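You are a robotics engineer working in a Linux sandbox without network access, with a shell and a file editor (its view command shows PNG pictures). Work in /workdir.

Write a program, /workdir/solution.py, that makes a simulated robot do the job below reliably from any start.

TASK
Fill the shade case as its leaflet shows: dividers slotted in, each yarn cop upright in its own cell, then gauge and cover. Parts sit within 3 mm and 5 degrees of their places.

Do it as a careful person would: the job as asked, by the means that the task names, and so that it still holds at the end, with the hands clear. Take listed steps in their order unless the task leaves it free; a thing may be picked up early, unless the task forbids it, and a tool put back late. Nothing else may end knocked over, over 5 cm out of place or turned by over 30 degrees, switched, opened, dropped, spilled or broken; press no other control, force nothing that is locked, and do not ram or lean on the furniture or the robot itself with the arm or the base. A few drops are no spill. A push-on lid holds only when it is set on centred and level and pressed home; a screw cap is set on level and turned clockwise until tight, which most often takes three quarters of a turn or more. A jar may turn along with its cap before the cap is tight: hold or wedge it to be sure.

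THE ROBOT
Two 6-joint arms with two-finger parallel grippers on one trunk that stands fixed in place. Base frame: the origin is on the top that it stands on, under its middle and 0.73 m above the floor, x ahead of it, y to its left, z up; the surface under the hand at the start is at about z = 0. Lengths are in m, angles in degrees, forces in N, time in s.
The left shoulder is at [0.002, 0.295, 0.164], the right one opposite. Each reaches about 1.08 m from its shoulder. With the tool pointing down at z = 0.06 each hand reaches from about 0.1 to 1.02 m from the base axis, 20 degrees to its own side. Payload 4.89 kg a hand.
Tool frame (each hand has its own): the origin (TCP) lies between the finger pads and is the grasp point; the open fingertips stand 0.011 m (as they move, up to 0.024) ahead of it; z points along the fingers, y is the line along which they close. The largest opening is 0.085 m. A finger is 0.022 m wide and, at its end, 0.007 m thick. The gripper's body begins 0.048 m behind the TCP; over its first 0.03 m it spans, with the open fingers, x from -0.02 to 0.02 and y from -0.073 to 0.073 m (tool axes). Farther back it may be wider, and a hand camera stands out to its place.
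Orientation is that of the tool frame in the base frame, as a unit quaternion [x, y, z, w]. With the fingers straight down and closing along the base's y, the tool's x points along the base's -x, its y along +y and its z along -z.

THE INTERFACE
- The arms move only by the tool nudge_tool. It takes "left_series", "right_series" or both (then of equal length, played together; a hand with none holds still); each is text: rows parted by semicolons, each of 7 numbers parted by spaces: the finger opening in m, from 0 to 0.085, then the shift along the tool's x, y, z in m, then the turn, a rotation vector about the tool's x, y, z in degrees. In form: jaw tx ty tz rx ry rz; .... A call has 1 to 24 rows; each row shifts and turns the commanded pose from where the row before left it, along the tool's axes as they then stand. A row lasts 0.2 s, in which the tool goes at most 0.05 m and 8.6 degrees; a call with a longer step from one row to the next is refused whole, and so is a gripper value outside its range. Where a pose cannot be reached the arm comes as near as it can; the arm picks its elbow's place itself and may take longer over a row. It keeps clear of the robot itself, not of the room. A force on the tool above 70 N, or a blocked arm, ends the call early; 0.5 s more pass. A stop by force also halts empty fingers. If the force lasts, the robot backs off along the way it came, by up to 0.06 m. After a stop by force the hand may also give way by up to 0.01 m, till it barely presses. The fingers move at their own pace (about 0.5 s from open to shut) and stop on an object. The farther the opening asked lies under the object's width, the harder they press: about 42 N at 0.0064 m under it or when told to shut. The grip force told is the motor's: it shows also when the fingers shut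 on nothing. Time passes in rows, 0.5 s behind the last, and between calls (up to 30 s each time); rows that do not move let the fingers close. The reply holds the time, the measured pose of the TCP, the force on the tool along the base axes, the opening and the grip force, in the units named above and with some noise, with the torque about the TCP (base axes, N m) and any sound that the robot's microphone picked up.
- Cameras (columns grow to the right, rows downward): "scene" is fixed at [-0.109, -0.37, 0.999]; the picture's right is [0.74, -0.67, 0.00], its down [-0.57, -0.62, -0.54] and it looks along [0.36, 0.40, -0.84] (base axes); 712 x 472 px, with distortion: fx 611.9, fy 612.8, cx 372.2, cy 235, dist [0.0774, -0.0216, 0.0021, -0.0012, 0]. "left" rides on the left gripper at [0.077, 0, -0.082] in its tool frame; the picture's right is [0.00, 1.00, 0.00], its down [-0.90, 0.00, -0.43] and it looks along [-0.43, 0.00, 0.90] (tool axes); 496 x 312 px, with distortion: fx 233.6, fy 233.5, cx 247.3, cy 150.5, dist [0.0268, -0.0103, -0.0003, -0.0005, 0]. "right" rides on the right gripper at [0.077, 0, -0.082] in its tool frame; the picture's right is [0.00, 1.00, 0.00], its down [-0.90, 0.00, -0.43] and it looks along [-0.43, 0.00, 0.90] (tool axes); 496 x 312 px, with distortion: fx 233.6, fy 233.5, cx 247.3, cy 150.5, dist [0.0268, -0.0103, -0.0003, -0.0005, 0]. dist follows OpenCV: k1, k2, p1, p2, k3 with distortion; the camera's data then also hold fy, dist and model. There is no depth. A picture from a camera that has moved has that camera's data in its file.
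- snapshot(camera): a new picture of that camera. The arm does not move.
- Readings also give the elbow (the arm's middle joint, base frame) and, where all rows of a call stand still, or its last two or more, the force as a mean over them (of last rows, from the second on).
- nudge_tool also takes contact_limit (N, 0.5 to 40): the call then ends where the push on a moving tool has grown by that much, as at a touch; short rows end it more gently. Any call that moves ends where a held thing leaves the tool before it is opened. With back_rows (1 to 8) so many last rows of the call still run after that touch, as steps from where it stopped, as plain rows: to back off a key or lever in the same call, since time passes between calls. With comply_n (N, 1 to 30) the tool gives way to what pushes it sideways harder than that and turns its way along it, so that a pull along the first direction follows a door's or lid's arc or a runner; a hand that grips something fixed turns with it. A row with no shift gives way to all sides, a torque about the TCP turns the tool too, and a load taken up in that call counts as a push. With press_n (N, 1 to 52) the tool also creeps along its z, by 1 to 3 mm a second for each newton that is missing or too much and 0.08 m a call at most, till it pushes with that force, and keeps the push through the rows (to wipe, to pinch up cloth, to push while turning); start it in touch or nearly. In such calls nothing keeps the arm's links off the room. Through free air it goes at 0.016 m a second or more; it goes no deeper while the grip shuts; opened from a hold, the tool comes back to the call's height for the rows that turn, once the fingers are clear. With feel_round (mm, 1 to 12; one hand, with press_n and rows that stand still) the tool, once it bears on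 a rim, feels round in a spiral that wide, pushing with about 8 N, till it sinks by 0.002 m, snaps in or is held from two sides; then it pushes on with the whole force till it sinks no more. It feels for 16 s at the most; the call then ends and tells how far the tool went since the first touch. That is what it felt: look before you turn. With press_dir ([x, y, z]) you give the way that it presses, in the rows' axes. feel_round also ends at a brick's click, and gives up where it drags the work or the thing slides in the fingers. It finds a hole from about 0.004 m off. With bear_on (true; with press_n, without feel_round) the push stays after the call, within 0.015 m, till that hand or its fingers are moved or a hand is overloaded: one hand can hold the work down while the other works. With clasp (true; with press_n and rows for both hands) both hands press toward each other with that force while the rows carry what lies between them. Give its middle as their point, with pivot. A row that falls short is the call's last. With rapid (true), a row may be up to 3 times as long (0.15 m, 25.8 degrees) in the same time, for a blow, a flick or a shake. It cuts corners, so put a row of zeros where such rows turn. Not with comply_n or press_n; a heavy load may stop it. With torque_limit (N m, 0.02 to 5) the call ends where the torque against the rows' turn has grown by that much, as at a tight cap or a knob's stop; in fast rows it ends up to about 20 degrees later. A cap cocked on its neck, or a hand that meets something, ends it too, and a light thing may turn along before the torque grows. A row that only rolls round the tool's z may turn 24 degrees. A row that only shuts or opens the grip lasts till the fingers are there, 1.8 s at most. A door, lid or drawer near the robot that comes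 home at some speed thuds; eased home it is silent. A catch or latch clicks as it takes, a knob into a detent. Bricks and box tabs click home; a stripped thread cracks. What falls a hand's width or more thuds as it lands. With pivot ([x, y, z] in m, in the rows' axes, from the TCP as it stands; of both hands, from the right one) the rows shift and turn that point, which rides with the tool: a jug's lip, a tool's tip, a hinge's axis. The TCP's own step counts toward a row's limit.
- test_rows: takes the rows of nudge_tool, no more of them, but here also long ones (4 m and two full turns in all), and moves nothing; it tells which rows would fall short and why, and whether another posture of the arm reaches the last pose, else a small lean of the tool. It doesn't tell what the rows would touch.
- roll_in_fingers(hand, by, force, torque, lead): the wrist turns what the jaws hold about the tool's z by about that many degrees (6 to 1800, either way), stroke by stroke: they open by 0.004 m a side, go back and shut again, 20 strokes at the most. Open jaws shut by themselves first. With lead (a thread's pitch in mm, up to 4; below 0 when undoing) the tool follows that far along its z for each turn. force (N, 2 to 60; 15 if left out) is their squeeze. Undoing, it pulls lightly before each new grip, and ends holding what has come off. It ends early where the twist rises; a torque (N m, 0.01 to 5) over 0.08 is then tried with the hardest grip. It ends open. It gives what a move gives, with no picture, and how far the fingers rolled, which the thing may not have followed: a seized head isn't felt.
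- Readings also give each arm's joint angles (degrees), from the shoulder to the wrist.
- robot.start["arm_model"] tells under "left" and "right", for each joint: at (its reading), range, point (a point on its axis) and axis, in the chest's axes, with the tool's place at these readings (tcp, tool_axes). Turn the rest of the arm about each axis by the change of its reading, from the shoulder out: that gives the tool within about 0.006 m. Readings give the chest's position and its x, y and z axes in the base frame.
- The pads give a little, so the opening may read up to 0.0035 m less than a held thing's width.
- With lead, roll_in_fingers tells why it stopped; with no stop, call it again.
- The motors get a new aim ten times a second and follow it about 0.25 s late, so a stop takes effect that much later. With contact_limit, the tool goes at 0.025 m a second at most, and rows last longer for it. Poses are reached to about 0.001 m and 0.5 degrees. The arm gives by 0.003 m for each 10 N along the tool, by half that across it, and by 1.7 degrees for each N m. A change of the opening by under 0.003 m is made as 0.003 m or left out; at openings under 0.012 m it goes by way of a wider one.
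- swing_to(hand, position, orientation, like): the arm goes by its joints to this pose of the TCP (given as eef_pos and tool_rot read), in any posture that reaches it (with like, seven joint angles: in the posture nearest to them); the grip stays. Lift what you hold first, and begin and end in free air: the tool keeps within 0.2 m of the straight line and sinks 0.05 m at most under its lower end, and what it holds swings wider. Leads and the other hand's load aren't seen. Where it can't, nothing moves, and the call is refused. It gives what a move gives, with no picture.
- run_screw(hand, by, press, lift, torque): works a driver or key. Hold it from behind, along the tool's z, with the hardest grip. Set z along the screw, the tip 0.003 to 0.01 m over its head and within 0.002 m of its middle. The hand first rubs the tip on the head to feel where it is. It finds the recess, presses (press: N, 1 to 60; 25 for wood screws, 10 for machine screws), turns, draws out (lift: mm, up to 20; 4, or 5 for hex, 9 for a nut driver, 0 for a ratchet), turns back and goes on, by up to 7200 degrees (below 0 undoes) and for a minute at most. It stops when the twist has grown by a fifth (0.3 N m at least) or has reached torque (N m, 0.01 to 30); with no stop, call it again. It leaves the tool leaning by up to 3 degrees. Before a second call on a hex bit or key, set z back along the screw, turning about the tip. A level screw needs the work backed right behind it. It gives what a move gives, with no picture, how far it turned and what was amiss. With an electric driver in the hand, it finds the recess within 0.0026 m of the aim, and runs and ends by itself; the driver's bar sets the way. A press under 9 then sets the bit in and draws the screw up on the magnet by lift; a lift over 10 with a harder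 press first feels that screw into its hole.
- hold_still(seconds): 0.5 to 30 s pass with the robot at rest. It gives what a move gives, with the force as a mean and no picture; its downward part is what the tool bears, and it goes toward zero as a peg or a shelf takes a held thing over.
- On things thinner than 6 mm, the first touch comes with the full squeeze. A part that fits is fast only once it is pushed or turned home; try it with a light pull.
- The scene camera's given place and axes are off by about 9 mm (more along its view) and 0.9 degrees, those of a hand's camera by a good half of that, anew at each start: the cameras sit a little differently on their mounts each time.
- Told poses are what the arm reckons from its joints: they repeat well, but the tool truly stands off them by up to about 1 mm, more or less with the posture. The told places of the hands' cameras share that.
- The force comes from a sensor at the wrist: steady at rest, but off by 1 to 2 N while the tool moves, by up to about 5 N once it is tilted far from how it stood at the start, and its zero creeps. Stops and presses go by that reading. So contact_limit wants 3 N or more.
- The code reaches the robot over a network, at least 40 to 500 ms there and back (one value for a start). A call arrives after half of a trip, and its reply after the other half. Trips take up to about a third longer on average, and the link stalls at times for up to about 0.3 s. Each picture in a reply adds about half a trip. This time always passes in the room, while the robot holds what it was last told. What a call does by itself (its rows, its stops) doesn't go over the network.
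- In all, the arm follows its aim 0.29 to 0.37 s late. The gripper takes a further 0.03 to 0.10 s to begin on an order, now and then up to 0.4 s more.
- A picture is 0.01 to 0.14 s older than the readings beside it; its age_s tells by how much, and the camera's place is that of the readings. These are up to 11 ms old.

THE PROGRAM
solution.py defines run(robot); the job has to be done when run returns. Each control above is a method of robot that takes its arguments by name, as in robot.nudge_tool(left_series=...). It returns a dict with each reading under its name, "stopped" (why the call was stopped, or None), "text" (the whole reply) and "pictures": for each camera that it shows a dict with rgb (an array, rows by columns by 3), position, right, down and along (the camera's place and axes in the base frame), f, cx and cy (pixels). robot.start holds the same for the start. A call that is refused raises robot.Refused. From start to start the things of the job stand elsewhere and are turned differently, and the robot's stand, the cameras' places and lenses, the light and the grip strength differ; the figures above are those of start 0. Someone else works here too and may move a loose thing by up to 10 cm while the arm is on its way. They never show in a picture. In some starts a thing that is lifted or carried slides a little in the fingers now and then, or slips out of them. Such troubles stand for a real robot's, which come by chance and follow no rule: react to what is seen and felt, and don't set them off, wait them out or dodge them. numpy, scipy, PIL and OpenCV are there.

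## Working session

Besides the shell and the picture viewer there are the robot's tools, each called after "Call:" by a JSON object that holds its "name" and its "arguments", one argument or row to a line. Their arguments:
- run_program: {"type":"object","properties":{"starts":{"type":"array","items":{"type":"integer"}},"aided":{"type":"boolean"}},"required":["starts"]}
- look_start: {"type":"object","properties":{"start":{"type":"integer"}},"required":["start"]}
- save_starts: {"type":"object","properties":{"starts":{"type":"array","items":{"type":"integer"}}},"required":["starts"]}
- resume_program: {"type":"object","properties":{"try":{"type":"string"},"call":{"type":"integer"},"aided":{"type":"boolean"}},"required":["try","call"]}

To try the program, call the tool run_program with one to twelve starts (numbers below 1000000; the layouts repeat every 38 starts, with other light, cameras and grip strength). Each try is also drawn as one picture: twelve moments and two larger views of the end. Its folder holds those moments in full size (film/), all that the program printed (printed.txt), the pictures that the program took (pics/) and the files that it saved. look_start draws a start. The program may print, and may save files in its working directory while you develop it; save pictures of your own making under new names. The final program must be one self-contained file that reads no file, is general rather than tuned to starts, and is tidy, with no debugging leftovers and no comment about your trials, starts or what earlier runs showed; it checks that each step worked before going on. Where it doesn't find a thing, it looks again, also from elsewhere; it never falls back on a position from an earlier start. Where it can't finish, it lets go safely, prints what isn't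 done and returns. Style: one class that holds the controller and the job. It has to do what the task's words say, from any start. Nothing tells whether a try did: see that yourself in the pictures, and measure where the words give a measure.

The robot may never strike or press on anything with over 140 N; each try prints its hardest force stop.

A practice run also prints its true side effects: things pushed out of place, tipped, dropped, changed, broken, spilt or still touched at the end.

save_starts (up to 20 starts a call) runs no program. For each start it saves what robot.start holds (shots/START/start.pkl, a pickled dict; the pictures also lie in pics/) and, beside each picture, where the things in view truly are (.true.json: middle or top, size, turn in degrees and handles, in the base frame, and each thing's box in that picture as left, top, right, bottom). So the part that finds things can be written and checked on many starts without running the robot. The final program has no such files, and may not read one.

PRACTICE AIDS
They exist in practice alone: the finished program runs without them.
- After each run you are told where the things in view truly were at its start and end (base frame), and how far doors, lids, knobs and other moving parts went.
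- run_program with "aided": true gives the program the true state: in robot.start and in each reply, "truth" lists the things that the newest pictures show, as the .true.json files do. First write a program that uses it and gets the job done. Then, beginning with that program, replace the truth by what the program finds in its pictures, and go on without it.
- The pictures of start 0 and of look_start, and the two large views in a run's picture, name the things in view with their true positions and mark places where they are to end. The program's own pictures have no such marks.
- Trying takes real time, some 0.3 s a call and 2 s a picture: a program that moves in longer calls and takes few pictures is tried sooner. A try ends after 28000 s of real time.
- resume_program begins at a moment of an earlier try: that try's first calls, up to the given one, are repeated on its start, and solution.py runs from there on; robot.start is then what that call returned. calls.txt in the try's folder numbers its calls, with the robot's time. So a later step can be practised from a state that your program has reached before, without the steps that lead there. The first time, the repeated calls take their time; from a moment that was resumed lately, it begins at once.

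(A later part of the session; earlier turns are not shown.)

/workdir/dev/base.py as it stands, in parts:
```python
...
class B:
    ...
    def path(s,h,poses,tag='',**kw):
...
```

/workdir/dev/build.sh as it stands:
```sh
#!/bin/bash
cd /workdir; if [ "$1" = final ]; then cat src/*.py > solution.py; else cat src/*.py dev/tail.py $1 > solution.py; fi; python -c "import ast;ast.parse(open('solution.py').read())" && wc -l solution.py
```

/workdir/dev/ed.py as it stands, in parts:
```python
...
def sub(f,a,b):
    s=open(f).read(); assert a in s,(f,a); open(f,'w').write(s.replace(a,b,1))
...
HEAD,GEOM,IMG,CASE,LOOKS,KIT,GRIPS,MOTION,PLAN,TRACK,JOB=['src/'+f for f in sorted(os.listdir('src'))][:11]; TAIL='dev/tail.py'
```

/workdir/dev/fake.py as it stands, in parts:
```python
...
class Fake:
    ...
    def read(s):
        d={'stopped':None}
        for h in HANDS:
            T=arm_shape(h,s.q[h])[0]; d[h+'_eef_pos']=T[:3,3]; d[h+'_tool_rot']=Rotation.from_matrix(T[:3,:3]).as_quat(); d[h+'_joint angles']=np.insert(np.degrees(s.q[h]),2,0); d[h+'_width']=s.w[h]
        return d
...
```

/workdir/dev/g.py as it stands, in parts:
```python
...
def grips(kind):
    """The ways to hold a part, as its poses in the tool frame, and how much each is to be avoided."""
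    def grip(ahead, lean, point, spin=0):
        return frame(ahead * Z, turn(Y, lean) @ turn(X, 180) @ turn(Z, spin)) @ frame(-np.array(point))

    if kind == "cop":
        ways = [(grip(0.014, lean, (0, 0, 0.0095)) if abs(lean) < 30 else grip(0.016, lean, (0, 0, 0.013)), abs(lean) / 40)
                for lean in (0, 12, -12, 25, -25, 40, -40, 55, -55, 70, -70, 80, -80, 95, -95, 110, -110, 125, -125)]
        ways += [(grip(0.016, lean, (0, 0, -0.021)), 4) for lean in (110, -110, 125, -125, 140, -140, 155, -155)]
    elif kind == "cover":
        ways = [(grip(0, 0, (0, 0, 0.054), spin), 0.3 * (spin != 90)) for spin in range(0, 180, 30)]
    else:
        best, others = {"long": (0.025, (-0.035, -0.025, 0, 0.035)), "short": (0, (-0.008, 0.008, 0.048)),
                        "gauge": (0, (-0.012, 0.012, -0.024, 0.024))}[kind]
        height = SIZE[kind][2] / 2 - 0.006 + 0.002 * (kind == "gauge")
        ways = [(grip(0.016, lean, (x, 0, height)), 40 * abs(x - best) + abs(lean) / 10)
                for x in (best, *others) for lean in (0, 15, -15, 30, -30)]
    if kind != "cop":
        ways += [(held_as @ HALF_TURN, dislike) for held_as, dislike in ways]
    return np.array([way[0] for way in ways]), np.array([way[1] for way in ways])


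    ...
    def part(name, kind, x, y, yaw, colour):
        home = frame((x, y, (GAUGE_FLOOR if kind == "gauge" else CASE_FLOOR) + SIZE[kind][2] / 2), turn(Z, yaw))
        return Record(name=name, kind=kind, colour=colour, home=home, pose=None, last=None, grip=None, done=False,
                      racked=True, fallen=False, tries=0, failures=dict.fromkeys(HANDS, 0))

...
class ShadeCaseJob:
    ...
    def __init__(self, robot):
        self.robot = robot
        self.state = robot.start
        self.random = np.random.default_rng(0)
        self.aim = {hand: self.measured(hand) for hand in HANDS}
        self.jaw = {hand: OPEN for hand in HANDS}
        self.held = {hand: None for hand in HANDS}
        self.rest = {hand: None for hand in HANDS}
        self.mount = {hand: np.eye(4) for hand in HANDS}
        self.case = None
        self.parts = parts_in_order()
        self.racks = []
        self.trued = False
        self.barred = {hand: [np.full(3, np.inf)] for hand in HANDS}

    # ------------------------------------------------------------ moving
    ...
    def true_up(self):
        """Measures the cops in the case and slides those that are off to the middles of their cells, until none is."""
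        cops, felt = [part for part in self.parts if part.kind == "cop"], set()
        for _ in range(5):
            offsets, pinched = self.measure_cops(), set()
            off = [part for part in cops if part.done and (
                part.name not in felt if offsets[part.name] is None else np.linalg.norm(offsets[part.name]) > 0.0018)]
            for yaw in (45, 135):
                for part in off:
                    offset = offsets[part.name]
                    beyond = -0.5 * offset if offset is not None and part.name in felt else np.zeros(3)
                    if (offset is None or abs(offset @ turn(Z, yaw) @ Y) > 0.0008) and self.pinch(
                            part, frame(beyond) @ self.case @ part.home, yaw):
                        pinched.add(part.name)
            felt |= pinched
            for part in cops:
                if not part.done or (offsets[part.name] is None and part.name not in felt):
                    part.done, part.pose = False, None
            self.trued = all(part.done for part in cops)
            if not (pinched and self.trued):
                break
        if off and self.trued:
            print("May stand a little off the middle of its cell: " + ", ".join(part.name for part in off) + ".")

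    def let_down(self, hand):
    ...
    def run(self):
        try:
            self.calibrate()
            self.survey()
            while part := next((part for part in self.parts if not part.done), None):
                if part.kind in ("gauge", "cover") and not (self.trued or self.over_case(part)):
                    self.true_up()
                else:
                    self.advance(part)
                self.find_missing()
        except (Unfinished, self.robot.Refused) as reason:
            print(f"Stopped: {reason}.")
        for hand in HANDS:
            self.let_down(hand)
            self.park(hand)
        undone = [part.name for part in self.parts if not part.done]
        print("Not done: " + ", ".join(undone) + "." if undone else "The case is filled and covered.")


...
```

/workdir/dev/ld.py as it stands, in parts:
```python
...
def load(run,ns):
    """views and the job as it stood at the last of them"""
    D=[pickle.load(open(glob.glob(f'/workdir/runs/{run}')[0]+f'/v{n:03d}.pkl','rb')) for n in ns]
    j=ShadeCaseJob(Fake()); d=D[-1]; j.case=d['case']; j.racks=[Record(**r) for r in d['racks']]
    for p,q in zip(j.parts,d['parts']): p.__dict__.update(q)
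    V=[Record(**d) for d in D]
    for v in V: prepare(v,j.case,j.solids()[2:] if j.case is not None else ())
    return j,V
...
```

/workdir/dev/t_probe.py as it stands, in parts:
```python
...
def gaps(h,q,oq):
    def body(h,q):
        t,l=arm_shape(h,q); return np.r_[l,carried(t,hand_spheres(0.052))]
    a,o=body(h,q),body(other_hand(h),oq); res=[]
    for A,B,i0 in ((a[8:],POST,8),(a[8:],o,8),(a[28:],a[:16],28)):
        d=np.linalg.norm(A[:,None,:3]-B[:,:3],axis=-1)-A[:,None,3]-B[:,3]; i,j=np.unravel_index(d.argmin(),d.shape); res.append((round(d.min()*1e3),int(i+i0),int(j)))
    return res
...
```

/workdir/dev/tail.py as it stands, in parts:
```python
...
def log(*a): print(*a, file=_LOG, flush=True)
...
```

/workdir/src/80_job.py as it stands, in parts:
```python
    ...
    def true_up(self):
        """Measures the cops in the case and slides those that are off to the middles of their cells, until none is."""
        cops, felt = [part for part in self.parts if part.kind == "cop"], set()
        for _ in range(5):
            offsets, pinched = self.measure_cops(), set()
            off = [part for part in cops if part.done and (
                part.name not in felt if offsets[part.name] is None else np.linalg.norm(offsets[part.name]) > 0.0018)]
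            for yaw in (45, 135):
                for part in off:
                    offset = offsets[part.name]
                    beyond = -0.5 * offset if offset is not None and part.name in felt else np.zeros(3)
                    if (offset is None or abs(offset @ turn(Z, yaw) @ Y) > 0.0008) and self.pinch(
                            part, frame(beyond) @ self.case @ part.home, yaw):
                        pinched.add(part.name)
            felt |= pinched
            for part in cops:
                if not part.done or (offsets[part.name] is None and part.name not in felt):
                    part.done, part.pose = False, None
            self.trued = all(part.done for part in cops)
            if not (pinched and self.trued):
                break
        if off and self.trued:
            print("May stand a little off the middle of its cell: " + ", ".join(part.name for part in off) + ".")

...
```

```bash
cd /workdir; cat > /tmp/e.py <<'EOF'
from ed import *
sub(GRIPS, '''(0, (-0.012, 0.012, -0.024, 0.024))}''', '''(0, (-0.012, 0.012))}''')
sub(JOB, '''        if off and self.trued:
            print("May stand a little off the middle of its cell: " + ", ".join(part.name for part in off) + ".")
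''', '''        self.doubtful = [part.name for part in off if part.done]
''')
sub(JOB, '''        undone = [part.name for part in self.parts if not part.done]
''', '''        if self.doubtful:
            print("May stand a little off the middle of its cell: " + ", ".join(self.doubtful) + ".")
        undone = [part.name for part in self.parts if not part.done]
''')
sub(HEAD if 'self.trued = False' in open(HEAD).read() else JOB, '''        self.trued = False
''', '''        self.trued = False
        self.doubtful = []
''') if False else None
EOF
dev/pd /tmp/e.py; grep -n "self.trued = False" src/*.py; cat dev/ed.py
```

```text
src/50_motion.py:22:        self.trued = False
import os; os.chdir('/workdir')
def sub(f,a,b):
    s=open(f).read(); assert a in s,(f,a); open(f,'w').write(s.replace(a,b,1))
def cut(f,a,b,new):
    s=open(f).read(); i=s.index(a); k=s.index(b,i) if b else len(s); open(f,'w').write(s[:i]+new+s[k:])
HEAD,GEOM,IMG,CASE,LOOKS,KIT,GRIPS,MOTION,PLAN,TRACK,JOB=['src/'+f for f in sorted(os.listdir('src'))][:11]; TAIL='dev/tail.py'
```

```bash
cd /workdir; cat > /tmp/e.py <<'EOF'
from ed import *
sub(MOTION, '''        self.trued = False
''', '''        self.trued = False
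        self.doubtful = []
''')
EOF
dev/pd /tmp/e.py; dev/build.sh; grep -n doubtful src/*.py
```

```text
2185 solution.py
src/50_motion.py:23:        self.doubtful = []
src/80_job.py:363:        self.doubtful = [part.name for part in off if part.done]
src/80_job.py:392:        if self.doubtful:
src/80_job.py:393:            print("May stand a little off the middle of its cell: " + ", ".join(self.doubtful) + ".")
```

Call:
{"name": "run_program", "arguments": {
  "starts": [167,142,133,134,135,136,137,138],
  "aided": true
}}

```text
start 167: the program ran to its end; ended at 1488 s after 685 calls; force stops 0; side effects: none; picture: runs/036_start167/film.png
truly, at the start (base frame, m): long divider middle [0.225, 0.37, 0.026], turned -90.0 degrees; long divider middle [0.275, 0.37, 0.026], turned -90.0 degrees; short divider middle [0.42, -0.07, 0.026], turned 0.0 degrees; short divider middle [0.42, -0.11, 0.026], turned 0.0 degrees; short divider middle [0.42, -0.15, 0.026], turned 0.0 degrees; red yarn cop middle [0.266, -0.234, 0.044], turned -60.0 degrees; pink yarn cop middle [0.215, 0.012, 0.044], turned 174.0 degrees; orange yarn cop middle [0.211, 0.15, 0.044], turned -53.0 degrees; yellow yarn cop middle [0.495, -0.018, 0.044], turned -78.0 degrees; green yarn cop middle [0.125, -0.121, 0.018], turned 93.0 degrees; teal yarn cop middle [0.126, -0.226, 0.018], turned -92.0 degrees; blue yarn cop middle [0.484, -0.219, 0.044], turned 2.0 degrees; purple yarn cop middle [0.501, -0.308, 0.044], turned 137.0 degrees; white yarn cop middle [0.13, -0.176, 0.018], turned 90.0 degrees; grey yarn cop middle [0.262, -0.125, 0.044], turned 34.0 degrees; brown yarn cop middle [0.352, -0.337, 0.044], turned 22.0 degrees
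truly, at the end (base frame, m): long divider middle [0.329, 0.09, 0.032], turned -90.0 degrees; long divider middle [0.379, 0.09, 0.032], turned -90.0 degrees; short divider middle [0.354, 0.14, 0.032], turned 0.0 degrees; short divider middle [0.354, 0.04, 0.032], turned 0.0 degrees; short divider middle [0.354, 0.091, 0.032], turned 0.0 degrees; red yarn cop middle [0.404, 0.165, 0.052], turned 82.0 degrees; pink yarn cop middle [0.406, 0.116, 0.052], turned 178.0 degrees; orange yarn cop middle [0.406, 0.065, 0.052], turned -73.0 degrees; yellow yarn cop middle [0.404, 0.016, 0.052], turned -101.0 degrees; green yarn cop middle [0.353, 0.166, 0.052], turned -116.0 degrees; teal yarn cop middle [0.354, 0.115, 0.052], turned 67.0 degrees; blue yarn cop middle [0.355, 0.065, 0.052], turned 59.0 degrees; purple yarn cop middle [0.355, 0.014, 0.052], turned 173.0 degrees; white yarn cop middle [0.306, 0.166, 0.052], turned -34.0 degrees; grey yarn cop middle [0.304, 0.115, 0.052], turned -31.0 degrees; brown yarn cop middle [0.305, 0.065, 0.052], turned 140.0 degrees
The case is filled and covered.

start 142: the program ran to its end; ended at 1782 s after 777 calls; force stops 0; side effects: none; picture: runs/036_start142/film.png
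truly, at the start (base frame, m): long divider middle [0.225, 0.32, 0.026], turned -90.0 degrees; long divider middle [0.275, 0.32, 0.026], turned -90.0 degrees; short divider middle [0.42, -0.12, 0.026], turned 0.0 degrees; short divider middle [0.42, -0.16, 0.026], turned 0.0 degrees; short divider middle [0.42, -0.2, 0.026], turned 0.0 degrees; red yarn cop middle [0.304, -0.324, 0.044], turned 43.0 degrees; pink yarn cop middle [0.227, -0.26, 0.044], turned 7.0 degrees; orange yarn cop middle [0.194, 0.085, 0.044], turned 156.0 degrees; yellow yarn cop middle [0.333, -0.25, 0.044], turned -41.0 degrees; green yarn cop middle [0.213, -0.386, 0.044], turned 5.0 degrees; teal yarn cop middle [0.122, -0.175, 0.018], turned 86.0 degrees; blue yarn cop middle [0.19, -0.023, 0.044], turned -141.0 degrees; purple yarn cop middle [0.496, -0.038, 0.044], turned -150.0 degrees; white yarn cop middle [0.534, -0.24, 0.044], turned 99.0 degrees; grey yarn cop middle [0.491, -0.337, 0.044], turned -137.0 degrees; brown yarn cop middle [0.329, -0.446, 0.018], turned 1.0 degrees
truly, at the end (base frame, m): long divider middle [0.379, 0.041, 0.032], turned -90.0 degrees; long divider middle [0.329, 0.041, 0.032], turned -90.0 degrees; short divider middle [0.354, 0.041, 0.032], turned 0.0 degrees; short divider middle [0.354, -0.009, 0.032], turned 0.0 degrees; short divider middle [0.354, 0.091, 0.032], turned 0.0 degrees; red yarn cop middle [0.405, 0.116, 0.052], turned 76.0 degrees; pink yarn cop middle [0.405, 0.066, 0.052], turned 100.0 degrees; orange yarn cop middle [0.405, 0.016, 0.052], turned 147.0 degrees; yellow yarn cop middle [0.405, -0.035, 0.052], turned 15.0 degrees; green yarn cop middle [0.355, 0.116, 0.052], turned 49.0 degrees; teal yarn cop middle [0.354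, 0.066, 0.052], turned -77.0 degrees; blue yarn cop middle [0.355, 0.016, 0.052], turned -170.0 degrees; purple yarn cop middle [0.355, -0.035, 0.052], turned -148.0 degrees; white yarn cop middle [0.305, 0.115, 0.052], turned -177.0 degrees; grey yarn cop middle [0.304, 0.066, 0.052], turned -103.0 degrees; brown yarn cop middle [0.306, 0.017, 0.052], turned 151.0 degrees
The case is filled and covered.

start 133: the program ran to its end; ended at 1387 s after 756 calls; force stops 0; side effects: none; picture: runs/036_start133/film.png
truly, at the start (base frame, m): long divider middle [0.225, 0.22, 0.026], turned -90.0 degrees; long divider middle [0.275, 0.22, 0.026], turned -90.0 degrees; short divider middle [0.42, -0.22, 0.026], turned 0.0 degrees; short divider middle [0.42, -0.26, 0.026], turned 0.0 degrees; short divider middle [0.42, -0.3, 0.026], turned 0.0 degrees; red yarn cop middle [0.359, -0.353, 0.044], turned -90.0 degrees; pink yarn cop middle [0.138, -0.13, 0.018], turned -89.0 degrees; orange yarn cop middle [0.14, -0.067, 0.018], turned -90.0 degrees; yellow yarn cop middle [0.257, -0.354, 0.044], turned -16.0 degrees; green yarn cop middle [0.218, -0.213, 0.044], turned -166.0 degrees; teal yarn cop middle [0.483, -0.138, 0.044], turned -133.0 degrees; blue yarn cop middle [0.355, -0.549, 0.018], turned -176.0 degrees; white yarn cop middle [0.487, -0.538, 0.018], turned -180.0 degrees; grey yarn cop middle [0.539, -0.404, 0.044], turned -30.0 degrees; black yarn cop middle [0.344, -0.417, 0.044], turned 53.0 degrees; brass wraps gauge middle [0.33, 0.24, 0.032], turned -90.0 degrees
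truly, at the end (base frame, m): long divider middle [0.329, -0.06, 0.032], turned -90.0 degrees; long divider middle [0.379, -0.06, 0.032], turned -90.0 degrees; short divider middle [0.354, -0.01, 0.032], turned 0.0 degrees; short divider middle [0.354, -0.06, 0.032], turned 0.0 degrees; short divider middle [0.354, -0.11, 0.032], turned 0.0 degrees; red yarn cop middle [0.405, 0.014, 0.052], turned -79.0 degrees; pink yarn cop middle [0.404, -0.035, 0.052], turned -154.0 degrees; orange yarn cop middle [0.405, -0.085, 0.052], turned 168.0 degrees; yellow yarn cop middle [0.405, -0.135, 0.052], turned 62.0 degrees; green yarn cop middle [0.354, 0.015, 0.052], turned -161.0 degrees; teal yarn cop middle [0.355, -0.036, 0.052], turned -102.0 degrees; blue yarn cop middle [0.355, -0.085, 0.052], turned -138.0 degrees; purple yarn cop middle [0.354, -0.134, 0.052], turned 38.0 degrees; white yarn cop middle [0.305, 0.014, 0.052], turned -121.0 degrees; grey yarn cop middle [0.304, -0.036, 0.052], turned 66.0 degrees; brown yarn cop middle [0.304, -0.085, 0.052], turned 140.0 degrees
The case is filled and covered.

start 134: the program ran to its end; ended at 1254 s after 680 calls; force stops 0; side effects: none; picture: runs/036_start134/film.png
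truly, at the start (base frame, m): long divider middle [0.225, 0.27, 0.026], turned -90.0 degrees; long divider middle [0.275, 0.27, 0.026], turned -90.0 degrees; short divider middle [0.42, -0.17, 0.026], turned 0.0 degrees; short divider middle [0.42, -0.21, 0.026], turned 0.0 degrees; short divider middle [0.42, -0.25, 0.026], turned 0.0 degrees; red yarn cop middle [0.264, -0.34, 0.044], turned 72.0 degrees; pink yarn cop middle [0.134, 0.128, 0.018], turned -88.0 degrees; orange yarn cop middle [0.256, -0.218, 0.044], turned 25.0 degrees; yellow yarn cop middle [0.523, -0.084, 0.044], turned -13.0 degrees; green yarn cop middle [0.244, -0.492, 0.018], turned -180.0 degrees; teal yarn cop middle [0.204, -0.378, 0.044], turned 106.0 degrees; blue yarn cop middle [0.187, 0.028, 0.044], turned -124.0 degrees; purple yarn cop middle [0.193, -0.058, 0.044], turned -113.0 degrees; white yarn cop middle [0.497, -0.42, 0.044], turned -4.0 degrees; grey yarn cop middle [0.404, -0.303, 0.044], turned -104.0 degrees; brown yarn cop middle [0.535, -0.322, 0.044], turned 174.0 degrees
truly, at the end (base frame, m): long divider middle [0.329, -0.01, 0.032], turned -90.0 degrees; long divider middle [0.379, -0.01, 0.032], turned -90.0 degrees; short divider middle [0.354, 0.04, 0.032], turned 0.0 degrees; short divider middle [0.354, -0.01, 0.032], turned 0.0 degrees; short divider middle [0.354, -0.06, 0.032], turned 0.0 degrees; red yarn cop middle [0.405, 0.065, 0.052], turned -21.0 degrees; pink yarn cop middle [0.405, 0.014, 0.052], turned -43.0 degrees; orange yarn cop middle [0.405, -0.036, 0.052], turned -4.0 degrees; yellow yarn cop middle [0.405, -0.085, 0.052], turned -5.0 degrees; green yarn cop middle [0.355, 0.064, 0.052], turned -62.0 degrees; teal yarn cop middle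 [0.355, 0.014, 0.052], turned -115.0 degrees; blue yarn cop middle [0.355, -0.035, 0.052], turned -129.0 degrees; purple yarn cop middle [0.354, -0.086, 0.052], turned -125.0 degrees; white yarn cop middle [0.306, 0.064, 0.052], turned 130.0 degrees; grey yarn cop middle [0.304, 0.015, 0.052], turned -36.0 degrees; brown yarn cop middle [0.305, -0.035, 0.052], turned -121.0 degrees
The case is filled and covered.

start 135: the program ran to its end; ended at 1557 s after 687 calls; force stops 0; side effects: none; picture: runs/036_start135/film.png
truly, at the start (base frame, m): long divider middle [0.225, 0.32, 0.026], turned -90.0 degrees; long divider middle [0.275, 0.32, 0.026], turned -90.0 degrees; short divider middle [0.42, -0.12, 0.026], turned 0.0 degrees; short divider middle [0.42, -0.16, 0.026], turned 0.0 degrees; short divider middle [0.42, -0.2, 0.026], turned 0.0 degrees; red yarn cop middle [0.127, -0.224, 0.018], turned 88.0 degrees; pink yarn cop middle [0.219, -0.151, 0.044], turned 92.0 degrees; orange yarn cop middle [0.136, -0.098, 0.018], turned -88.0 degrees; yellow yarn cop middle [0.522, -0.326, 0.044], turned -169.0 degrees; green yarn cop middle [0.205, -0.373, 0.044], turned 163.0 degrees; teal yarn cop middle [0.554, -0.208, 0.044], turned -93.0 degrees; blue yarn cop middle [0.216, -0.298, 0.044], turned -75.0 degrees; purple yarn cop middle [0.419, -0.245, 0.044], turned 119.0 degrees; white yarn cop middle [0.278, -0.165, 0.044], turned 82.0 degrees; grey yarn cop middle [0.519, -0.016, 0.044], turned -143.0 degrees; brown yarn cop middle [0.478, -0.446, 0.018], turned 3.0 degrees
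truly, at the end (base frame, m): long divider middle [0.331, 0.04, 0.032], turned -90.0 degrees; long divider middle [0.381, 0.039, 0.032], turned -90.0 degrees; short divider middle [0.355, 0.09, 0.032], turned 0.0 degrees; short divider middle [0.356, -0.011, 0.032], turned 0.0 degrees; short divider middle [0.356, 0.039, 0.032], turned 0.0 degrees; red yarn cop middle [0.406, 0.116, 0.052], turned -49.0 degrees; pink yarn cop middle [0.404, 0.065, 0.052], turned 1.0 degrees; orange yarn cop middle [0.406, 0.014, 0.052], turned -86.0 degrees; yellow yarn cop middle [0.405, -0.037, 0.052], turned -98.0 degrees; green yarn cop middle [0.355, 0.114, 0.052], turned -109.0 degrees; teal yarn cop middle [0.356, 0.064, 0.052], turned -14.0 degrees; blue yarn cop middle [0.356, 0.014, 0.052], turned -13.0 degrees; purple yarn cop middle [0.356, -0.037, 0.052], turned -176.0 degrees; white yarn cop middle [0.305, 0.115, 0.052], turned 114.0 degrees; grey yarn cop middle [0.305, 0.064, 0.052], turned -123.0 degrees; brown yarn cop middle [0.305, 0.014, 0.052], turned 102.0 degrees
The case is filled and covered.

start 136: the program ran to its end; ended at 1324 s after 677 calls; force stops 0; side effects: none; picture: runs/036_start136/film.png
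truly, at the start (base frame, m): long divider middle [0.225, 0.32, 0.026], turned -90.0 degrees; long divider middle [0.275, 0.32, 0.026], turned -90.0 degrees; short divider middle [0.42, -0.12, 0.026], turned 0.0 degrees; short divider middle [0.42, -0.16, 0.026], turned 0.0 degrees; short divider middle [0.42, -0.2, 0.026], turned 0.0 degrees; red yarn cop middle [0.522, -0.281, 0.044], turned 92.0 degrees; pink yarn cop middle [0.202, -0.117, 0.044], turned -146.0 degrees; orange yarn cop middle [0.464, -0.445, 0.018], turned -2.0 degrees; yellow yarn cop middle [0.504, -0.072, 0.044], turned -114.0 degrees; green yarn cop middle [0.302, -0.19, 0.044], turned -117.0 degrees; teal yarn cop middle [0.316, -0.277, 0.044], turned -69.0 degrees; blue yarn cop middle [0.19, -0.025, 0.044], turned 4.0 degrees; purple yarn cop middle [0.125, -0.196, 0.018], turned -94.0 degrees; white yarn cop middle [0.19, -0.361, 0.044], turned 106.0 degrees; grey yarn cop middle [0.252, -0.284, 0.044], turned -36.0 degrees; brown yarn cop middle [0.452, -0.321, 0.044], turned 106.0 degrees
truly, at the end (base frame, m): long divider middle [0.33, 0.04, 0.032], turned -90.0 degrees; long divider middle [0.38, 0.04, 0.032], turned -90.0 degrees; short divider middle [0.354, 0.04, 0.032], turned 0.0 degrees; short divider middle [0.354, 0.09, 0.032], turned 0.0 degrees; short divider middle [0.355, -0.01, 0.032], turned 0.0 degrees; red yarn cop middle [0.404, 0.114, 0.052], turned 117.0 degrees; pink yarn cop middle [0.404, 0.064, 0.052], turned 134.0 degrees; orange yarn cop middle [0.406, 0.014, 0.052], turned 58.0 degrees; yellow yarn cop middle [0.404, -0.035, 0.052], turned -128.0 degrees; green yarn cop middle [0.355, 0.115, 0.052], turned -88.0 degrees; teal yarn cop middle [0.354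, 0.065, 0.052], turned 18.0 degrees; blue yarn cop middle [0.355, 0.015, 0.052], turned 20.0 degrees; purple yarn cop middle [0.356, -0.037, 0.052], turned -155.0 degrees; white yarn cop middle [0.303, 0.114, 0.052], turned -131.0 degrees; grey yarn cop middle [0.305, 0.063, 0.052], turned -47.0 degrees; brown yarn cop middle [0.306, 0.013, 0.052], turned -175.0 degrees
May stand a little off the middle of its cell: brown cop.
The case is filled and covered.

start 137: the program ran to its end; ended at 1534 s after 743 calls; force stops 0; side effects: none; picture: runs/036_start137/film.png
truly, at the start (base frame, m): long divider middle [0.176, 0.27, 0.026], turned -90.0 degrees; long divider middle [0.226, 0.27, 0.026], turned -90.0 degrees; short divider middle [0.371, -0.17, 0.026], turned 0.0 degrees; short divider middle [0.371, -0.21, 0.026], turned 0.0 degrees; short divider middle [0.371, -0.25, 0.026], turned 0.0 degrees; red yarn cop middle [0.224, -0.26, 0.044], turned -130.0 degrees; pink yarn cop middle [0.25, -0.36, 0.044], turned 69.0 degrees; orange yarn cop middle [0.33, -0.288, 0.044], turned 80.0 degrees; yellow yarn cop middle [0.487, -0.235, 0.044], turned 168.0 degrees; green yarn cop middle [0.191, -0.329, 0.027], turned -63.0 degrees; teal yarn cop middle [0.312, -0.397, 0.044], turned -5.0 degrees; blue yarn cop middle [0.14, 0.049, 0.044], turned 132.0 degrees; white yarn cop middle [0.396, -0.437, 0.044], turned -177.0 degrees; grey yarn cop middle [0.478, -0.114, 0.044], turned 108.0 degrees; brown yarn cop middle [0.47, -0.329, 0.044], turned 180.0 degrees; black yarn cop middle [0.08, -0.123, 0.018], turned -92.0 degrees
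truly, at the end (base frame, m): long divider middle [0.28, -0.011, 0.032], turned -90.0 degrees; long divider middle [0.33, -0.011, 0.032], turned -90.0 degrees; short divider middle [0.305, 0.039, 0.032], turned 0.0 degrees; short divider middle [0.305, -0.011, 0.032], turned 0.0 degrees; short divider middle [0.305, -0.061, 0.032], turned 0.0 degrees; red yarn cop middle [0.355, 0.064, 0.052], turned -147.0 degrees; pink yarn cop middle [0.355, 0.014, 0.052], turned -134.0 degrees; orange yarn cop middle [0.355, -0.037, 0.052], turned 145.0 degrees; yellow yarn cop middle [0.355, -0.087, 0.052], turned -153.0 degrees; green yarn cop middle [0.305, 0.064, 0.052], turned -122.0 degrees; teal yarn cop middle [0.305, 0.014, 0.052], turned 30.0 degrees; blue yarn cop middle [0.305, -0.037, 0.052], turned 117.0 degrees; purple yarn cop middle [0.305, -0.087, 0.052], turned 61.0 degrees; white yarn cop middle [0.256, 0.063, 0.052], turned -113.0 degrees; grey yarn cop middle [0.256, 0.013, 0.052], turned 133.0 degrees; brown yarn cop middle [0.255, -0.035, 0.052], turned -121.0 degrees
The case is filled and covered.

start 138: the program ran to its end; ended at 1451 s after 777 calls; force stops 0; side effects: none; picture: runs/036_start138/film.png
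truly, at the start (base frame, m): long divider middle [0.225, 0.27, 0.026], turned -90.0 degrees; long divider middle [0.275, 0.27, 0.026], turned -90.0 degrees; short divider middle [0.42, -0.17, 0.026], turned 0.0 degrees; short divider middle [0.42, -0.21, 0.026], turned 0.0 degrees; short divider middle [0.42, -0.25, 0.026], turned 0.0 degrees; red yarn cop middle [0.37, -0.365, 0.044], turned 176.0 degrees; pink yarn cop middle [0.4, -0.489, 0.018], turned 0.0 degrees; orange yarn cop middle [0.194, -0.009, 0.044], turned 38.0 degrees; yellow yarn cop middle [0.505, -0.396, 0.044], turned -143.0 degrees; green yarn cop middle [0.203, -0.392, 0.044], turned 28.0 degrees; teal yarn cop middle [0.329, -0.496, 0.018], turned 0.0 degrees; blue yarn cop middle [0.191, -0.169, 0.044], turned -111.0 degrees; purple yarn cop middle [0.488, -0.319, 0.044], turned -176.0 degrees; white yarn cop middle [0.269, -0.187, 0.044], turned -115.0 degrees; grey yarn cop middle [0.525, -0.105, 0.044], turned -134.0 degrees; brown yarn cop middle [0.303, -0.322, 0.044], turned -96.0 degrees
truly, at the end (base frame, m): long divider middle [0.33, -0.011, 0.032], turned -90.0 degrees; long divider middle [0.38, -0.011, 0.032], turned -90.0 degrees; short divider middle [0.355, 0.04, 0.032], turned 0.0 degrees; short divider middle [0.355, -0.011, 0.032], turned 0.0 degrees; short divider middle [0.355, -0.061, 0.032], turned 0.0 degrees; red yarn cop middle [0.405, 0.064, 0.052], turned -142.0 degrees; pink yarn cop middle [0.404, 0.015, 0.052], turned 162.0 degrees; orange yarn cop middle [0.406, -0.036, 0.052], turned 68.0 degrees; yellow yarn cop middle [0.405, -0.085, 0.052], turned -63.0 degrees; green yarn cop middle [0.356, 0.065, 0.052], turned -108.0 degrees; teal yarn cop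 middle [0.355, 0.015, 0.052], turned 62.0 degrees; blue yarn cop middle [0.354, -0.036, 0.052], turned -75.0 degrees; purple yarn cop middle [0.354, -0.086, 0.052], turned -120.0 degrees; white yarn cop middle [0.305, 0.064, 0.052], turned -107.0 degrees; grey yarn cop middle [0.306, 0.015, 0.052], turned -85.0 degrees; brown yarn cop middle [0.304, -0.037, 0.052], turned -41.0 degrees
The case is filled and covered.
```

```bash
cd /workdir/dev; python dg.py '036_*' | grep -v 'grip v.* True' | grep -v 'STOP\|SHORT.*held thing\|pick None' | cut -c1-260
```

```text
== 036_start133
[631 1161s] MEASURE v72 pinches0 yel1.5,-1.1
[649 1194s] MEASURE v77 pinches1 
[702 1281s] MEASURE v85 pinches0 gre1.8,-0.3
[649 gauge: SHORT travel<look<<genexpr><looks left [-10.5 -1.7 2.5] q [70. 14. 119. 127. 146. -121.] F [0.0, -3.7, 0.0]
[726 1324s] MEASURE v90 pinches2 
AUDIT [] [0.2 -0.1 -0.2] 0.05 gauge unseen cover unseen
[756 1387s] END []
== 036_start134
[566 1044s] MEASURE v66 pinches0 gre1.5,1.1 gre1.9,0.2
[597 1102s] MEASURE v71 pinches3 
[650 1193s] MEASURE v79 pinches0 
AUDIT [] [0.8 -0.2 -0.4] -0.20 black cop unseen gauge unseen cover unseen
[680 1254s] END []
== 036_start135
[158 367s] LOST left short divider w0.0 at [419.2 -120.6 98.9]
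[179 418s] FALLEN v28-36 left short divider ['m0.66', 'm0.71', 'c0.17'] [419.3 -120.3 26.3] err[-0.7 -0.3 0.3] tilt0/2 cpu9
[576 1306s] MEASURE v76 pinches0 yel-0.2,-1.8 bro-0.3,1.8
[601 1364s] MEASURE v81 pinches2 
   (x1)
AUDIT [] [-0.6 -0.2 0.5] -0.01 black cop unseen gauge unseen cover unseen
[687 1557s] END []
== 036_start136
[513 brown cop: confirm v58  False sh0.00/70 moved [0. 0. 0.] err[-36.7 -35.8 -0.5] tilt0/0
[521 1016s] identify v59-61 cpu0 missing: [] brown cop [488.6 -286.3 43.5] z1.00
[567 1103s] MEASURE v70 pinches0 gre-1.8,-0.4 blu-1.4,1.9
[595 1162s] MEASURE v75 pinches3 
[647 1257s] MEASURE v83 pinches0 bro1.0,-1.7
[595 gauge: pinch brown cop 45 False
AUDIT [] [0.9 -1.2 1.6] 0.36 purple cop [0.9 -2. 0.5] tilt0 yaw-155.0 black cop unseen gauge unseen cover unseen
[677 1324s] END []
== 036_start137
[563 1147s] MEASURE v66 pinches0 whi2.0,1.9
[580 1182s] MEASURE v71 pinches1 
[580 gauge: slot False calls 37 [-0.1 -0.2 3.8]
[580 gauge: LEVEL [0. -0. 4.2]
[673 1374s] MEASURE v80 pinches0 
[681 1392s] LOST cover w20.8 at [456.6 350.6 146.8]
[703 1441s] FALLEN v82-90 cover ['m0.70', 'm0.53'] [456.6 350.8 60.8] cpu6
[714 1467s] MEASURE v95 pinches0 
AUDIT [] [0.1 -0.6 -0.2] 0.04 gauge unseen cover unseen
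[743 1534s] END []
== 036_start138
[165 327s] LOST left short divider w0.0 at [418.9 -171. 120. ]
[186 371s] FALLEN v28-36 left short divider ['m0.76', 'm0.72', 'c0.14'] [419.9 -170.4 25.6] err[-0.1 -0.4 -0.4] tilt0/2 cpu8
[477 teal cop: down False [-0.2 -0.7 72.4]
[493 940s] LOST teal cop w28.9 at [415. -301.2 116. ]
[501 956s] identify v62-64 cpu0 missing: [] teal cop [415.5 -298.9 43.5] z1.00
[642 1203s] MEASURE v83 pinches0 pin1.8,1.9 yel0.2,-1.8 tea-1.8,-0.2 whi1.9,2.1
[695 1299s] MEASURE v88 pinches6 
   (x1)
AUDIT [] [-0. 0.1 -0.4] 0.06 black cop unseen gauge unseen cover unseen
[777 1451s] END []
== 036_start142
[56 159s] LOST back long divider w0.0 at [380.1 52.6 122. ]
[76 210s] FALLEN v22-30 back long divider ['m0.64', 'm0.66', 'c0.95'] [356.6 174.3 41.6] err[-0.4 0.3 -0.4] tilt91/90 cpu11
[76 back long divi: LEVEL [0. -0. 1.6]
[94 267s] HANDOVER left right
[96 273s] LOST back long divider w0.0 at [366.6 38.9 131.5]
[114 311s] FALLEN v32-40 back long divider ['m0.43', 'm0.59', 'c0.22'] [354.7 42.1 63.3] err[-0.3 0.1 -0.7] tilt0/1 cpu10
[589 black cop: SHORT straight<pick<advance<run left [-8.6 -0.8 -13.5] q [63. 44. 78. 105. 58. -119.] F [-0.1, -1.0, -0.1]
[603 1378s] identify v81-82 cpu0 missing: [] black cop [121.2 -293.4 18. ] z0.00
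[603 black cop: grip v84 False sh0.79/24 [0.3 -0.2 6.6] -19.7
[655 1503s] MEASURE v92 pinches0 tea1.8,0.2 whi1.8,0.9 bla1.5,1.4
[692 1587s] MEASURE v97 pinches4 
   (x1)
AUDIT [] [0.5 -0.4 -1.2] 0.11 brown cop [2. 1.1 0.5] tilt0 yaw151.0 black cop unseen gauge unseen cover unseen
[777 1782s] END []
== 036_start167
[303 red cop: confirm v36  False sh0.00/57 moved [0. 0. 0.] err[32.9 -59.8 -0.5] tilt0/0
[311 644s] identify v37-39 cpu0 missing: [] red cop [232.3 -173.8 43.5] z1.00
[577 1243s] MEASURE v72 pinches0 blu-1.0,-1.8 bla1.2,-1.6
[602 1299s] MEASURE v77 pinches2 
   (x1)
AUDIT [] [-0.1 0.5 0.4] 0.25 pink cop [2.1 0.6 0.5] tilt0 yaw178.0 white cop [2.3 1. 0.5] tilt0 yaw-34.0 black cop unseen gauge unseen cover unseen
[685 1488s] END []
```

```bash
cd /workdir/runs; grep -n -B8 -A14 '72.4' 036_start138/log.txt | cut -c1-220; ls 036_start138 | grep -v pkl; grep -n -A8 'PLAN teal' 036_start167/log.txt | cut -c1-200
```

```text
228-   pick right w35.7 lean-95
229-   grip v59 True sh0.98/41 [-0.1 -0.4  0. ] 0.4 err[-0.5 -0.2  0.6] tilt89/89
230-   down True [ 1.   0.2 -0.2]
231-[477 910s] PLAN teal cop [ 395.8 -400.2   27. ] ['right stand lean-55 cost6.2'] cpu1.1
232-   confirm v60 teal cop True sh0.92/52 moved [ 0.9  0.3 -0. ] err[ 0.7 -0.9 -0. ] tilt90/90
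233-   pick right w35.4 lean-55
234-   grip v61 True sh0.98/42 [ 0.5 -0.1  0.3] 1.7 err[-0.7  0.1  0. ] tilt1/2
235-   STOP 493 stopped in row 2 (right hand): the held thing left the tool; the commanded pose is now the measured one
236:   down False [-0.2 -0.7 72.4]
237-[493 940s] LOST teal cop w28.9 at [ 415.  -301.2  116. ]
238-[501 956s] identify v62-64 cpu0 missing: [] teal cop [ 415.5 -298.9   43.5] z1.00
239-[501 956s] PLAN teal cop [ 415.5 -298.9   43.5] ['right home lean0 cost1.4'] cpu1.0
240-   confirm v65 teal cop True sh0.90/70 moved [ 0.1  0.3 -0.1] err[ 0.6 -0.6 -0.6] tilt0/0
241-   pick right w35.7 lean0
242-   grip v66 True sh0.85/47 [-0.2  0.   0.5] 1.4 err[ 0.3  0.4 -0.2] tilt0/1
243-   down True [-0.9  0.6 -0.1]
244-[520 988s] PLAN blue cop [ 191.4 -169.1   43.5] ['right home lean0 cost1.4'] cpu1.1
245-   confirm v67 blue cop True sh0.97/70 moved [-0.1 -0.6 -0. ] err[ 0.4 -0.7 -0.5] tilt0/0
246-   pick right w36.0 lean-0
247-   grip v68 True sh0.75/48 [-0.3 -0.2  0.4] 1.2 err[ 1.3 -0.4 -1.4] tilt0/1
248-   down True [-0.4  0.1 -0.5]
249-[539 1020s] PLAN purple cop [ 488.7 -319.6   43.5] ['right home lean0 cost1.3'] cpu1.0
250-   confirm v69 purple cop True sh0.97/69 moved [-0.7  0.1 -0. ] err[-0.  -0.6 -0.5] tilt0/0
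calls.txt
film
film.png
log.txt
pics
printed.txt
solution.py
220:[420 889s] PLAN teal cop [ 126.5 -226.3   18. ] ['right lay lean180 cost6.6'] cpu1.4
221-   confirm v52 teal cop True sh1.00/51 moved [-0.9  0.1 -0. ] err[-0.4 -0.2 -0. ] tilt90/90
222-   pick right w68.8 lean180
223-   grip v53 True sh0.94/50 [ 0.4 -0.1 -0.3] -66.9 err[-0.4 -0.4  0.9] tilt91/90
224-   down True [0.7 0.9 0.3]
225:[437 930s] PLAN teal cop [ 336.  -258.3   27. ] ['left home lean55 cost2.6'] cpu0.3
226-   confirm v54 teal cop True sh0.77/61 moved [-1.1  1.2 -0.1] err[-1.1  0.9 -0.1] tilt90/90
227-   pick left w35.5 lean55
228-   grip v55 True sh0.68/59 [-0.1 -0.2 -0.3] -0.2 err[-0.2  0.3  2.1] tilt1/0
229-   down True [-0.7  0.3  1.1]
230-[456 976s] PLAN blue cop [ 483.5 -218.5   43.5] ['right home lean0 cost0.7'] cpu1.0
231-   confirm v56 blue cop True sh0.97/69 moved [ 1.1 -0.1 -0. ] err[ 0.6  0.3 -0.5] tilt0/0
232-   pick right w35.5 lean0
233-   grip v57 True sh0.72/47 [-1.1 -0.2  0.9] 0.6 err[ 1.   1.8 -1.4] tilt0/1
```

```bash
cd /workdir/dev; cat > /tmp/t.py <<'EOF'
import glob,pickle,numpy as np,os
np.set_printoptions(suppress=True,precision=1,linewidth=200)
COL='red pink orange yellow green teal blue purple white grey brown black'.split()
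allo=[];D=[]
for r in sorted(glob.glob('/workdir/runs/03[3-6]_start*')):
    fs=sorted(glob.glob(r+'/v*.pkl'))
    if len(fs)<4 or 'END []' not in open(r+'/log.txt').read(): continue
    T={}
    for f in fs[-3:]:
        d=pickle.load(open(f,'rb'))
        for t in d['truth']: T[t['name'],tuple(np.round(t['centre'],2)) if 'div' in t['name'] else 0]=t
    c=d['case'][:2,3]; C=np.array([0.3549 if c[0]>0.33 else 0.3055, np.round((c[1]-0.04)/0.05)*0.05+0.0398])
    o=[]
    for k,col in enumerate(COL):
        t=T.get((col+' yarn cop',0))
        if t: o.append((np.array(t['centre'][:2])-C-((0.05,0,-0.05)[k//4],(0.075,0.025,-0.025,-0.075)[k%4]))*1e3)
    if not o: continue
    o=np.array(o); allo+=list(o); dv=np.mean([t['centre'][:2] for t in T.values() if 'div' in t['name']],0) 
    print(os.path.basename(r),len(o),'case est',(c-C)*1e3,'mean',o.mean(0),'max',np.linalg.norm(o,axis=1).max().round(1))
a=np.array(allo); print(a.mean(0),a.std(0),np.sort(np.linalg.norm(a,axis=1))[-15:],len(a))
EOF
python /tmp/t.py
```

```text
033_start104 12 case est [-0.6 -0. ] mean [-0.4  0.2] max 2.2
034_start112 11 case est [-0.7  0.6] mean [-0.1  0.4] max 1.5
034_start113 12 case est [0.6 0.2] mean [0.1 0.7] max 2.2
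034_start114 11 case est [-1.2 -0.9] mean [-1.1 -0.6] max 2.1
034_start115 11 case est [-0.6 -0.5] mean [-0.2 -0.3] max 1.8
034_start116 11 case est [-0.2  0.1] mean [-0.1 -0.7] max 2.0
034_start117 11 case est [-0.5  0.1] mean [ 0.2 -0.2] max 1.8
034_start118 11 case est [-0.3 -0.3] mean [ 0.  -0.3] max 1.9
034_start120 11 case est [ 0.3 -0.4] mean [0.6 0.1] max 2.1
034_start121 11 case est [-0.8 -0.5] mean [-0.3 -0.1] max 1.5
034_start122 11 case est [-0.6  0.3] mean [-0.5 -0.1] max 1.5
034_start123 11 case est [-0.6  0.9] mean [-0.4  0.7] max 2.4
035_start113 12 case est [-0.4 -0.8] mean [-0.5 -0.6] max 1.4
035_start119 11 case est [ 0.1 -0.8] mean [ 0.7 -0.3] max 2.3
035_start123 11 case est [-0.5  0.3] mean [-0.1 -0.1] max 1.5
035_start124 11 case est [-0.5 -0.1] mean [ 0.1 -0.3] max 2.1
035_start125 11 case est [-0.2 -0.1] mean [0.3 0.1] max 1.4
035_start126 12 case est [-1.   0.2] mean [ 0.3 -0.4] max 2.0
035_start127 11 case est [-0.9  0.4] mean [-0.3  0.2] max 1.3
035_start128 12 case est [ 0.4 -0.4] mean [ 0.6 -0.4] max 1.8
035_start130 12 case est [-0.3 -0.1] mean [-0.1 -0.1] max 1.4
035_start131 11 case est [-0.8 -0.6] mean [ 0.  -0.3] max 1.5
035_start132 11 case est [-1.   0.4] mean [-0.4  0.3] max 2.6
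036_start133 12 case est [-0.7  0.1] mean [-0.4 -0.1] max 1.5
036_start134 11 case est [-0.1  0. ] mean [ 0.  -0.3] max 1.4
036_start135 11 case est [ 0.3 -0.6] mean [ 0.5 -0.6] max 2.1
036_start136 11 case est [ 0.6 -1. ] mean [-0.2 -0.7] max 2.1
036_start137 12 case est [-0.4 -1.4] mean [-0.3 -1.2] max 1.9
036_start138 11 case est [ 0.1 -0.5] mean [ 0.  -0.4] max 2.0
036_start142 11 case est [-0.4  0.8] mean [0. 1.] max 2.5
036_start167 11 case est [-1.   0.9] mean [-0.2  0.5] max 2.2
[-0.1 -0.1] [0.8 0.8] [2.1 2.1 2.1 2.1 2.1 2.1 2.2 2.2 2.2 2.2 2.2 2.3 2.4 2.5 2.6] 349
```

```bash
cd /workdir/dev; cat >> /tmp/t.py <<'EOF'
import re
R=[];P=[]
for r in sorted(glob.glob('/workdir/runs/03[3-6]_start*')):
    fs=sorted(glob.glob(r+'/v*.pkl')); L=open(r+'/log.txt').read()
    if len(fs)<4 or 'END []' not in L: continue
    T={}
    for f in fs[-3:]:
        d=pickle.load(open(f,'rb'))
        for t in d['truth']: T[t['name']]=t
    c=d['case'][:2,3]; C=np.array([0.3549 if c[0]>0.33 else 0.3055, np.round((c[1]-0.04)/0.05)*0.05+0.0398])
    M=[l for l in L.split('\n') if 'MEASURE' in l]
    m=re.findall(r'[a-z]{3} (None|-?[\d.]+,-?[\d.]+)',M[-1])
    for k,col in enumerate(COL):
        t=T.get(col+' yarn cop')
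        if t and m[k]!='None':
            o=(np.array(t['centre'][:2])-C-((0.05,0,-0.05)[k//4],(0.075,0.025,-0.025,-0.075)[k%4]))*1e3
            R.append(o-np.array(eval(m[k])))
    lines=L.split('\n'); idx=[i for i,l in enumerate(lines) if 'MEASURE' in l]
    for a,b in zip(idx,idx[1:]):
        names={l.split()[1] for l in lines[a:b] if l.strip().startswith('pinch') and 'True' in l}
        ma,mb=(re.findall(r'[a-z]{3} (None|-?[\d.]+,-?[\d.]+)',lines[i]) for i in (a,b))
        for n in names:
            k=COL.index(n)
            if 'None' not in (ma[k],mb[k]): P.append([np.hypot(*eval(ma[k])),np.hypot(*eval(mb[k]))])
R=np.array(R);P=np.array(P); np.set_printoptions(precision=2); print('resid',R.mean(0),R.std(0),abs(R).max(0)); print(len(P),P.mean(0),np.sort(P[:,1])[-10:])
EOF
python /tmp/t.py | tail -3
```

```text
[-0.1 -0.1] [0.8 0.8] [2.1 2.1 2.1 2.1 2.1 2.1 2.2 2.2 2.2 2.2 2.2 2.3 2.4 2.5 2.6] 349
resid [-0.21 -0.08] [0.48 0.59] [1.7 1.7]
63 [2.08 0.74] [1.   1.04 1.3  1.34 1.39 1.44 1.61 1.71 2.47 2.56]
```

```bash
cd /workdir; cat > /tmp/e.py <<'EOF'
from ed import *
sub(JOB, '''            off = [part for part in cops if part.done and (
                part.name not in felt if offsets[part.name] is None else np.linalg.norm(offsets[part.name]) > 0.0018)]
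''', '''            gaps = {name: np.linalg.norm(offset) for name, offset in offsets.items() if offset is not None}
            off = [part for part in cops if part.done and (
                gaps.get(part.name, 0) > 0.0018 if part.name in felt else gaps.get(part.name, 1) > 0.0014)]
''')
sub(JOB, '''        self.doubtful = [part.name for part in off if part.done]
''', '''        self.doubtful = [part.name for part in off if part.done and gaps.get(part.name, 1) > 0.0025]
''')
EOF
dev/pd /tmp/e.py; dev/build.sh; sed -n '/def true_up/,/def let_down/p' src/80_job.py
```

```text
2186 solution.py
    def true_up(self):
        """Measures the cops in the case and slides those that are off to the middles of their cells, until none is."""
        cops, felt = [part for part in self.parts if part.kind == "cop"], set()
        for _ in range(5):
            offsets, pinched = self.measure_cops(), set()
            gaps = {name: np.linalg.norm(offset) for name, offset in offsets.items() if offset is not None}
            off = [part for part in cops if part.done and (
                gaps.get(part.name, 0) > 0.0018 if part.name in felt else gaps.get(part.name, 1) > 0.0014)]
            for yaw in (45, 135):
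                for part in off:
                    offset = offsets[part.name]
                    beyond = -0.5 * offset if offset is not None and part.name in felt else np.zeros(3)
                    if (offset is None or abs(offset @ turn(Z, yaw) @ Y) > 0.0008) and self.pinch(
                            part, frame(beyond) @ self.case @ part.home, yaw):
                        pinched.add(part.name)
            felt |= pinched
            for part in cops:
                if not part.done or (offsets[part.name] is None and part.name not in felt):
                    part.done, part.pose = False, None
            self.trued = all(part.done for part in cops)
            if not (pinched and self.trued):
                break
        self.doubtful = [part.name for part in off if part.done and gaps.get(part.name, 1) > 0.0025]

    def let_down(self, hand):
```

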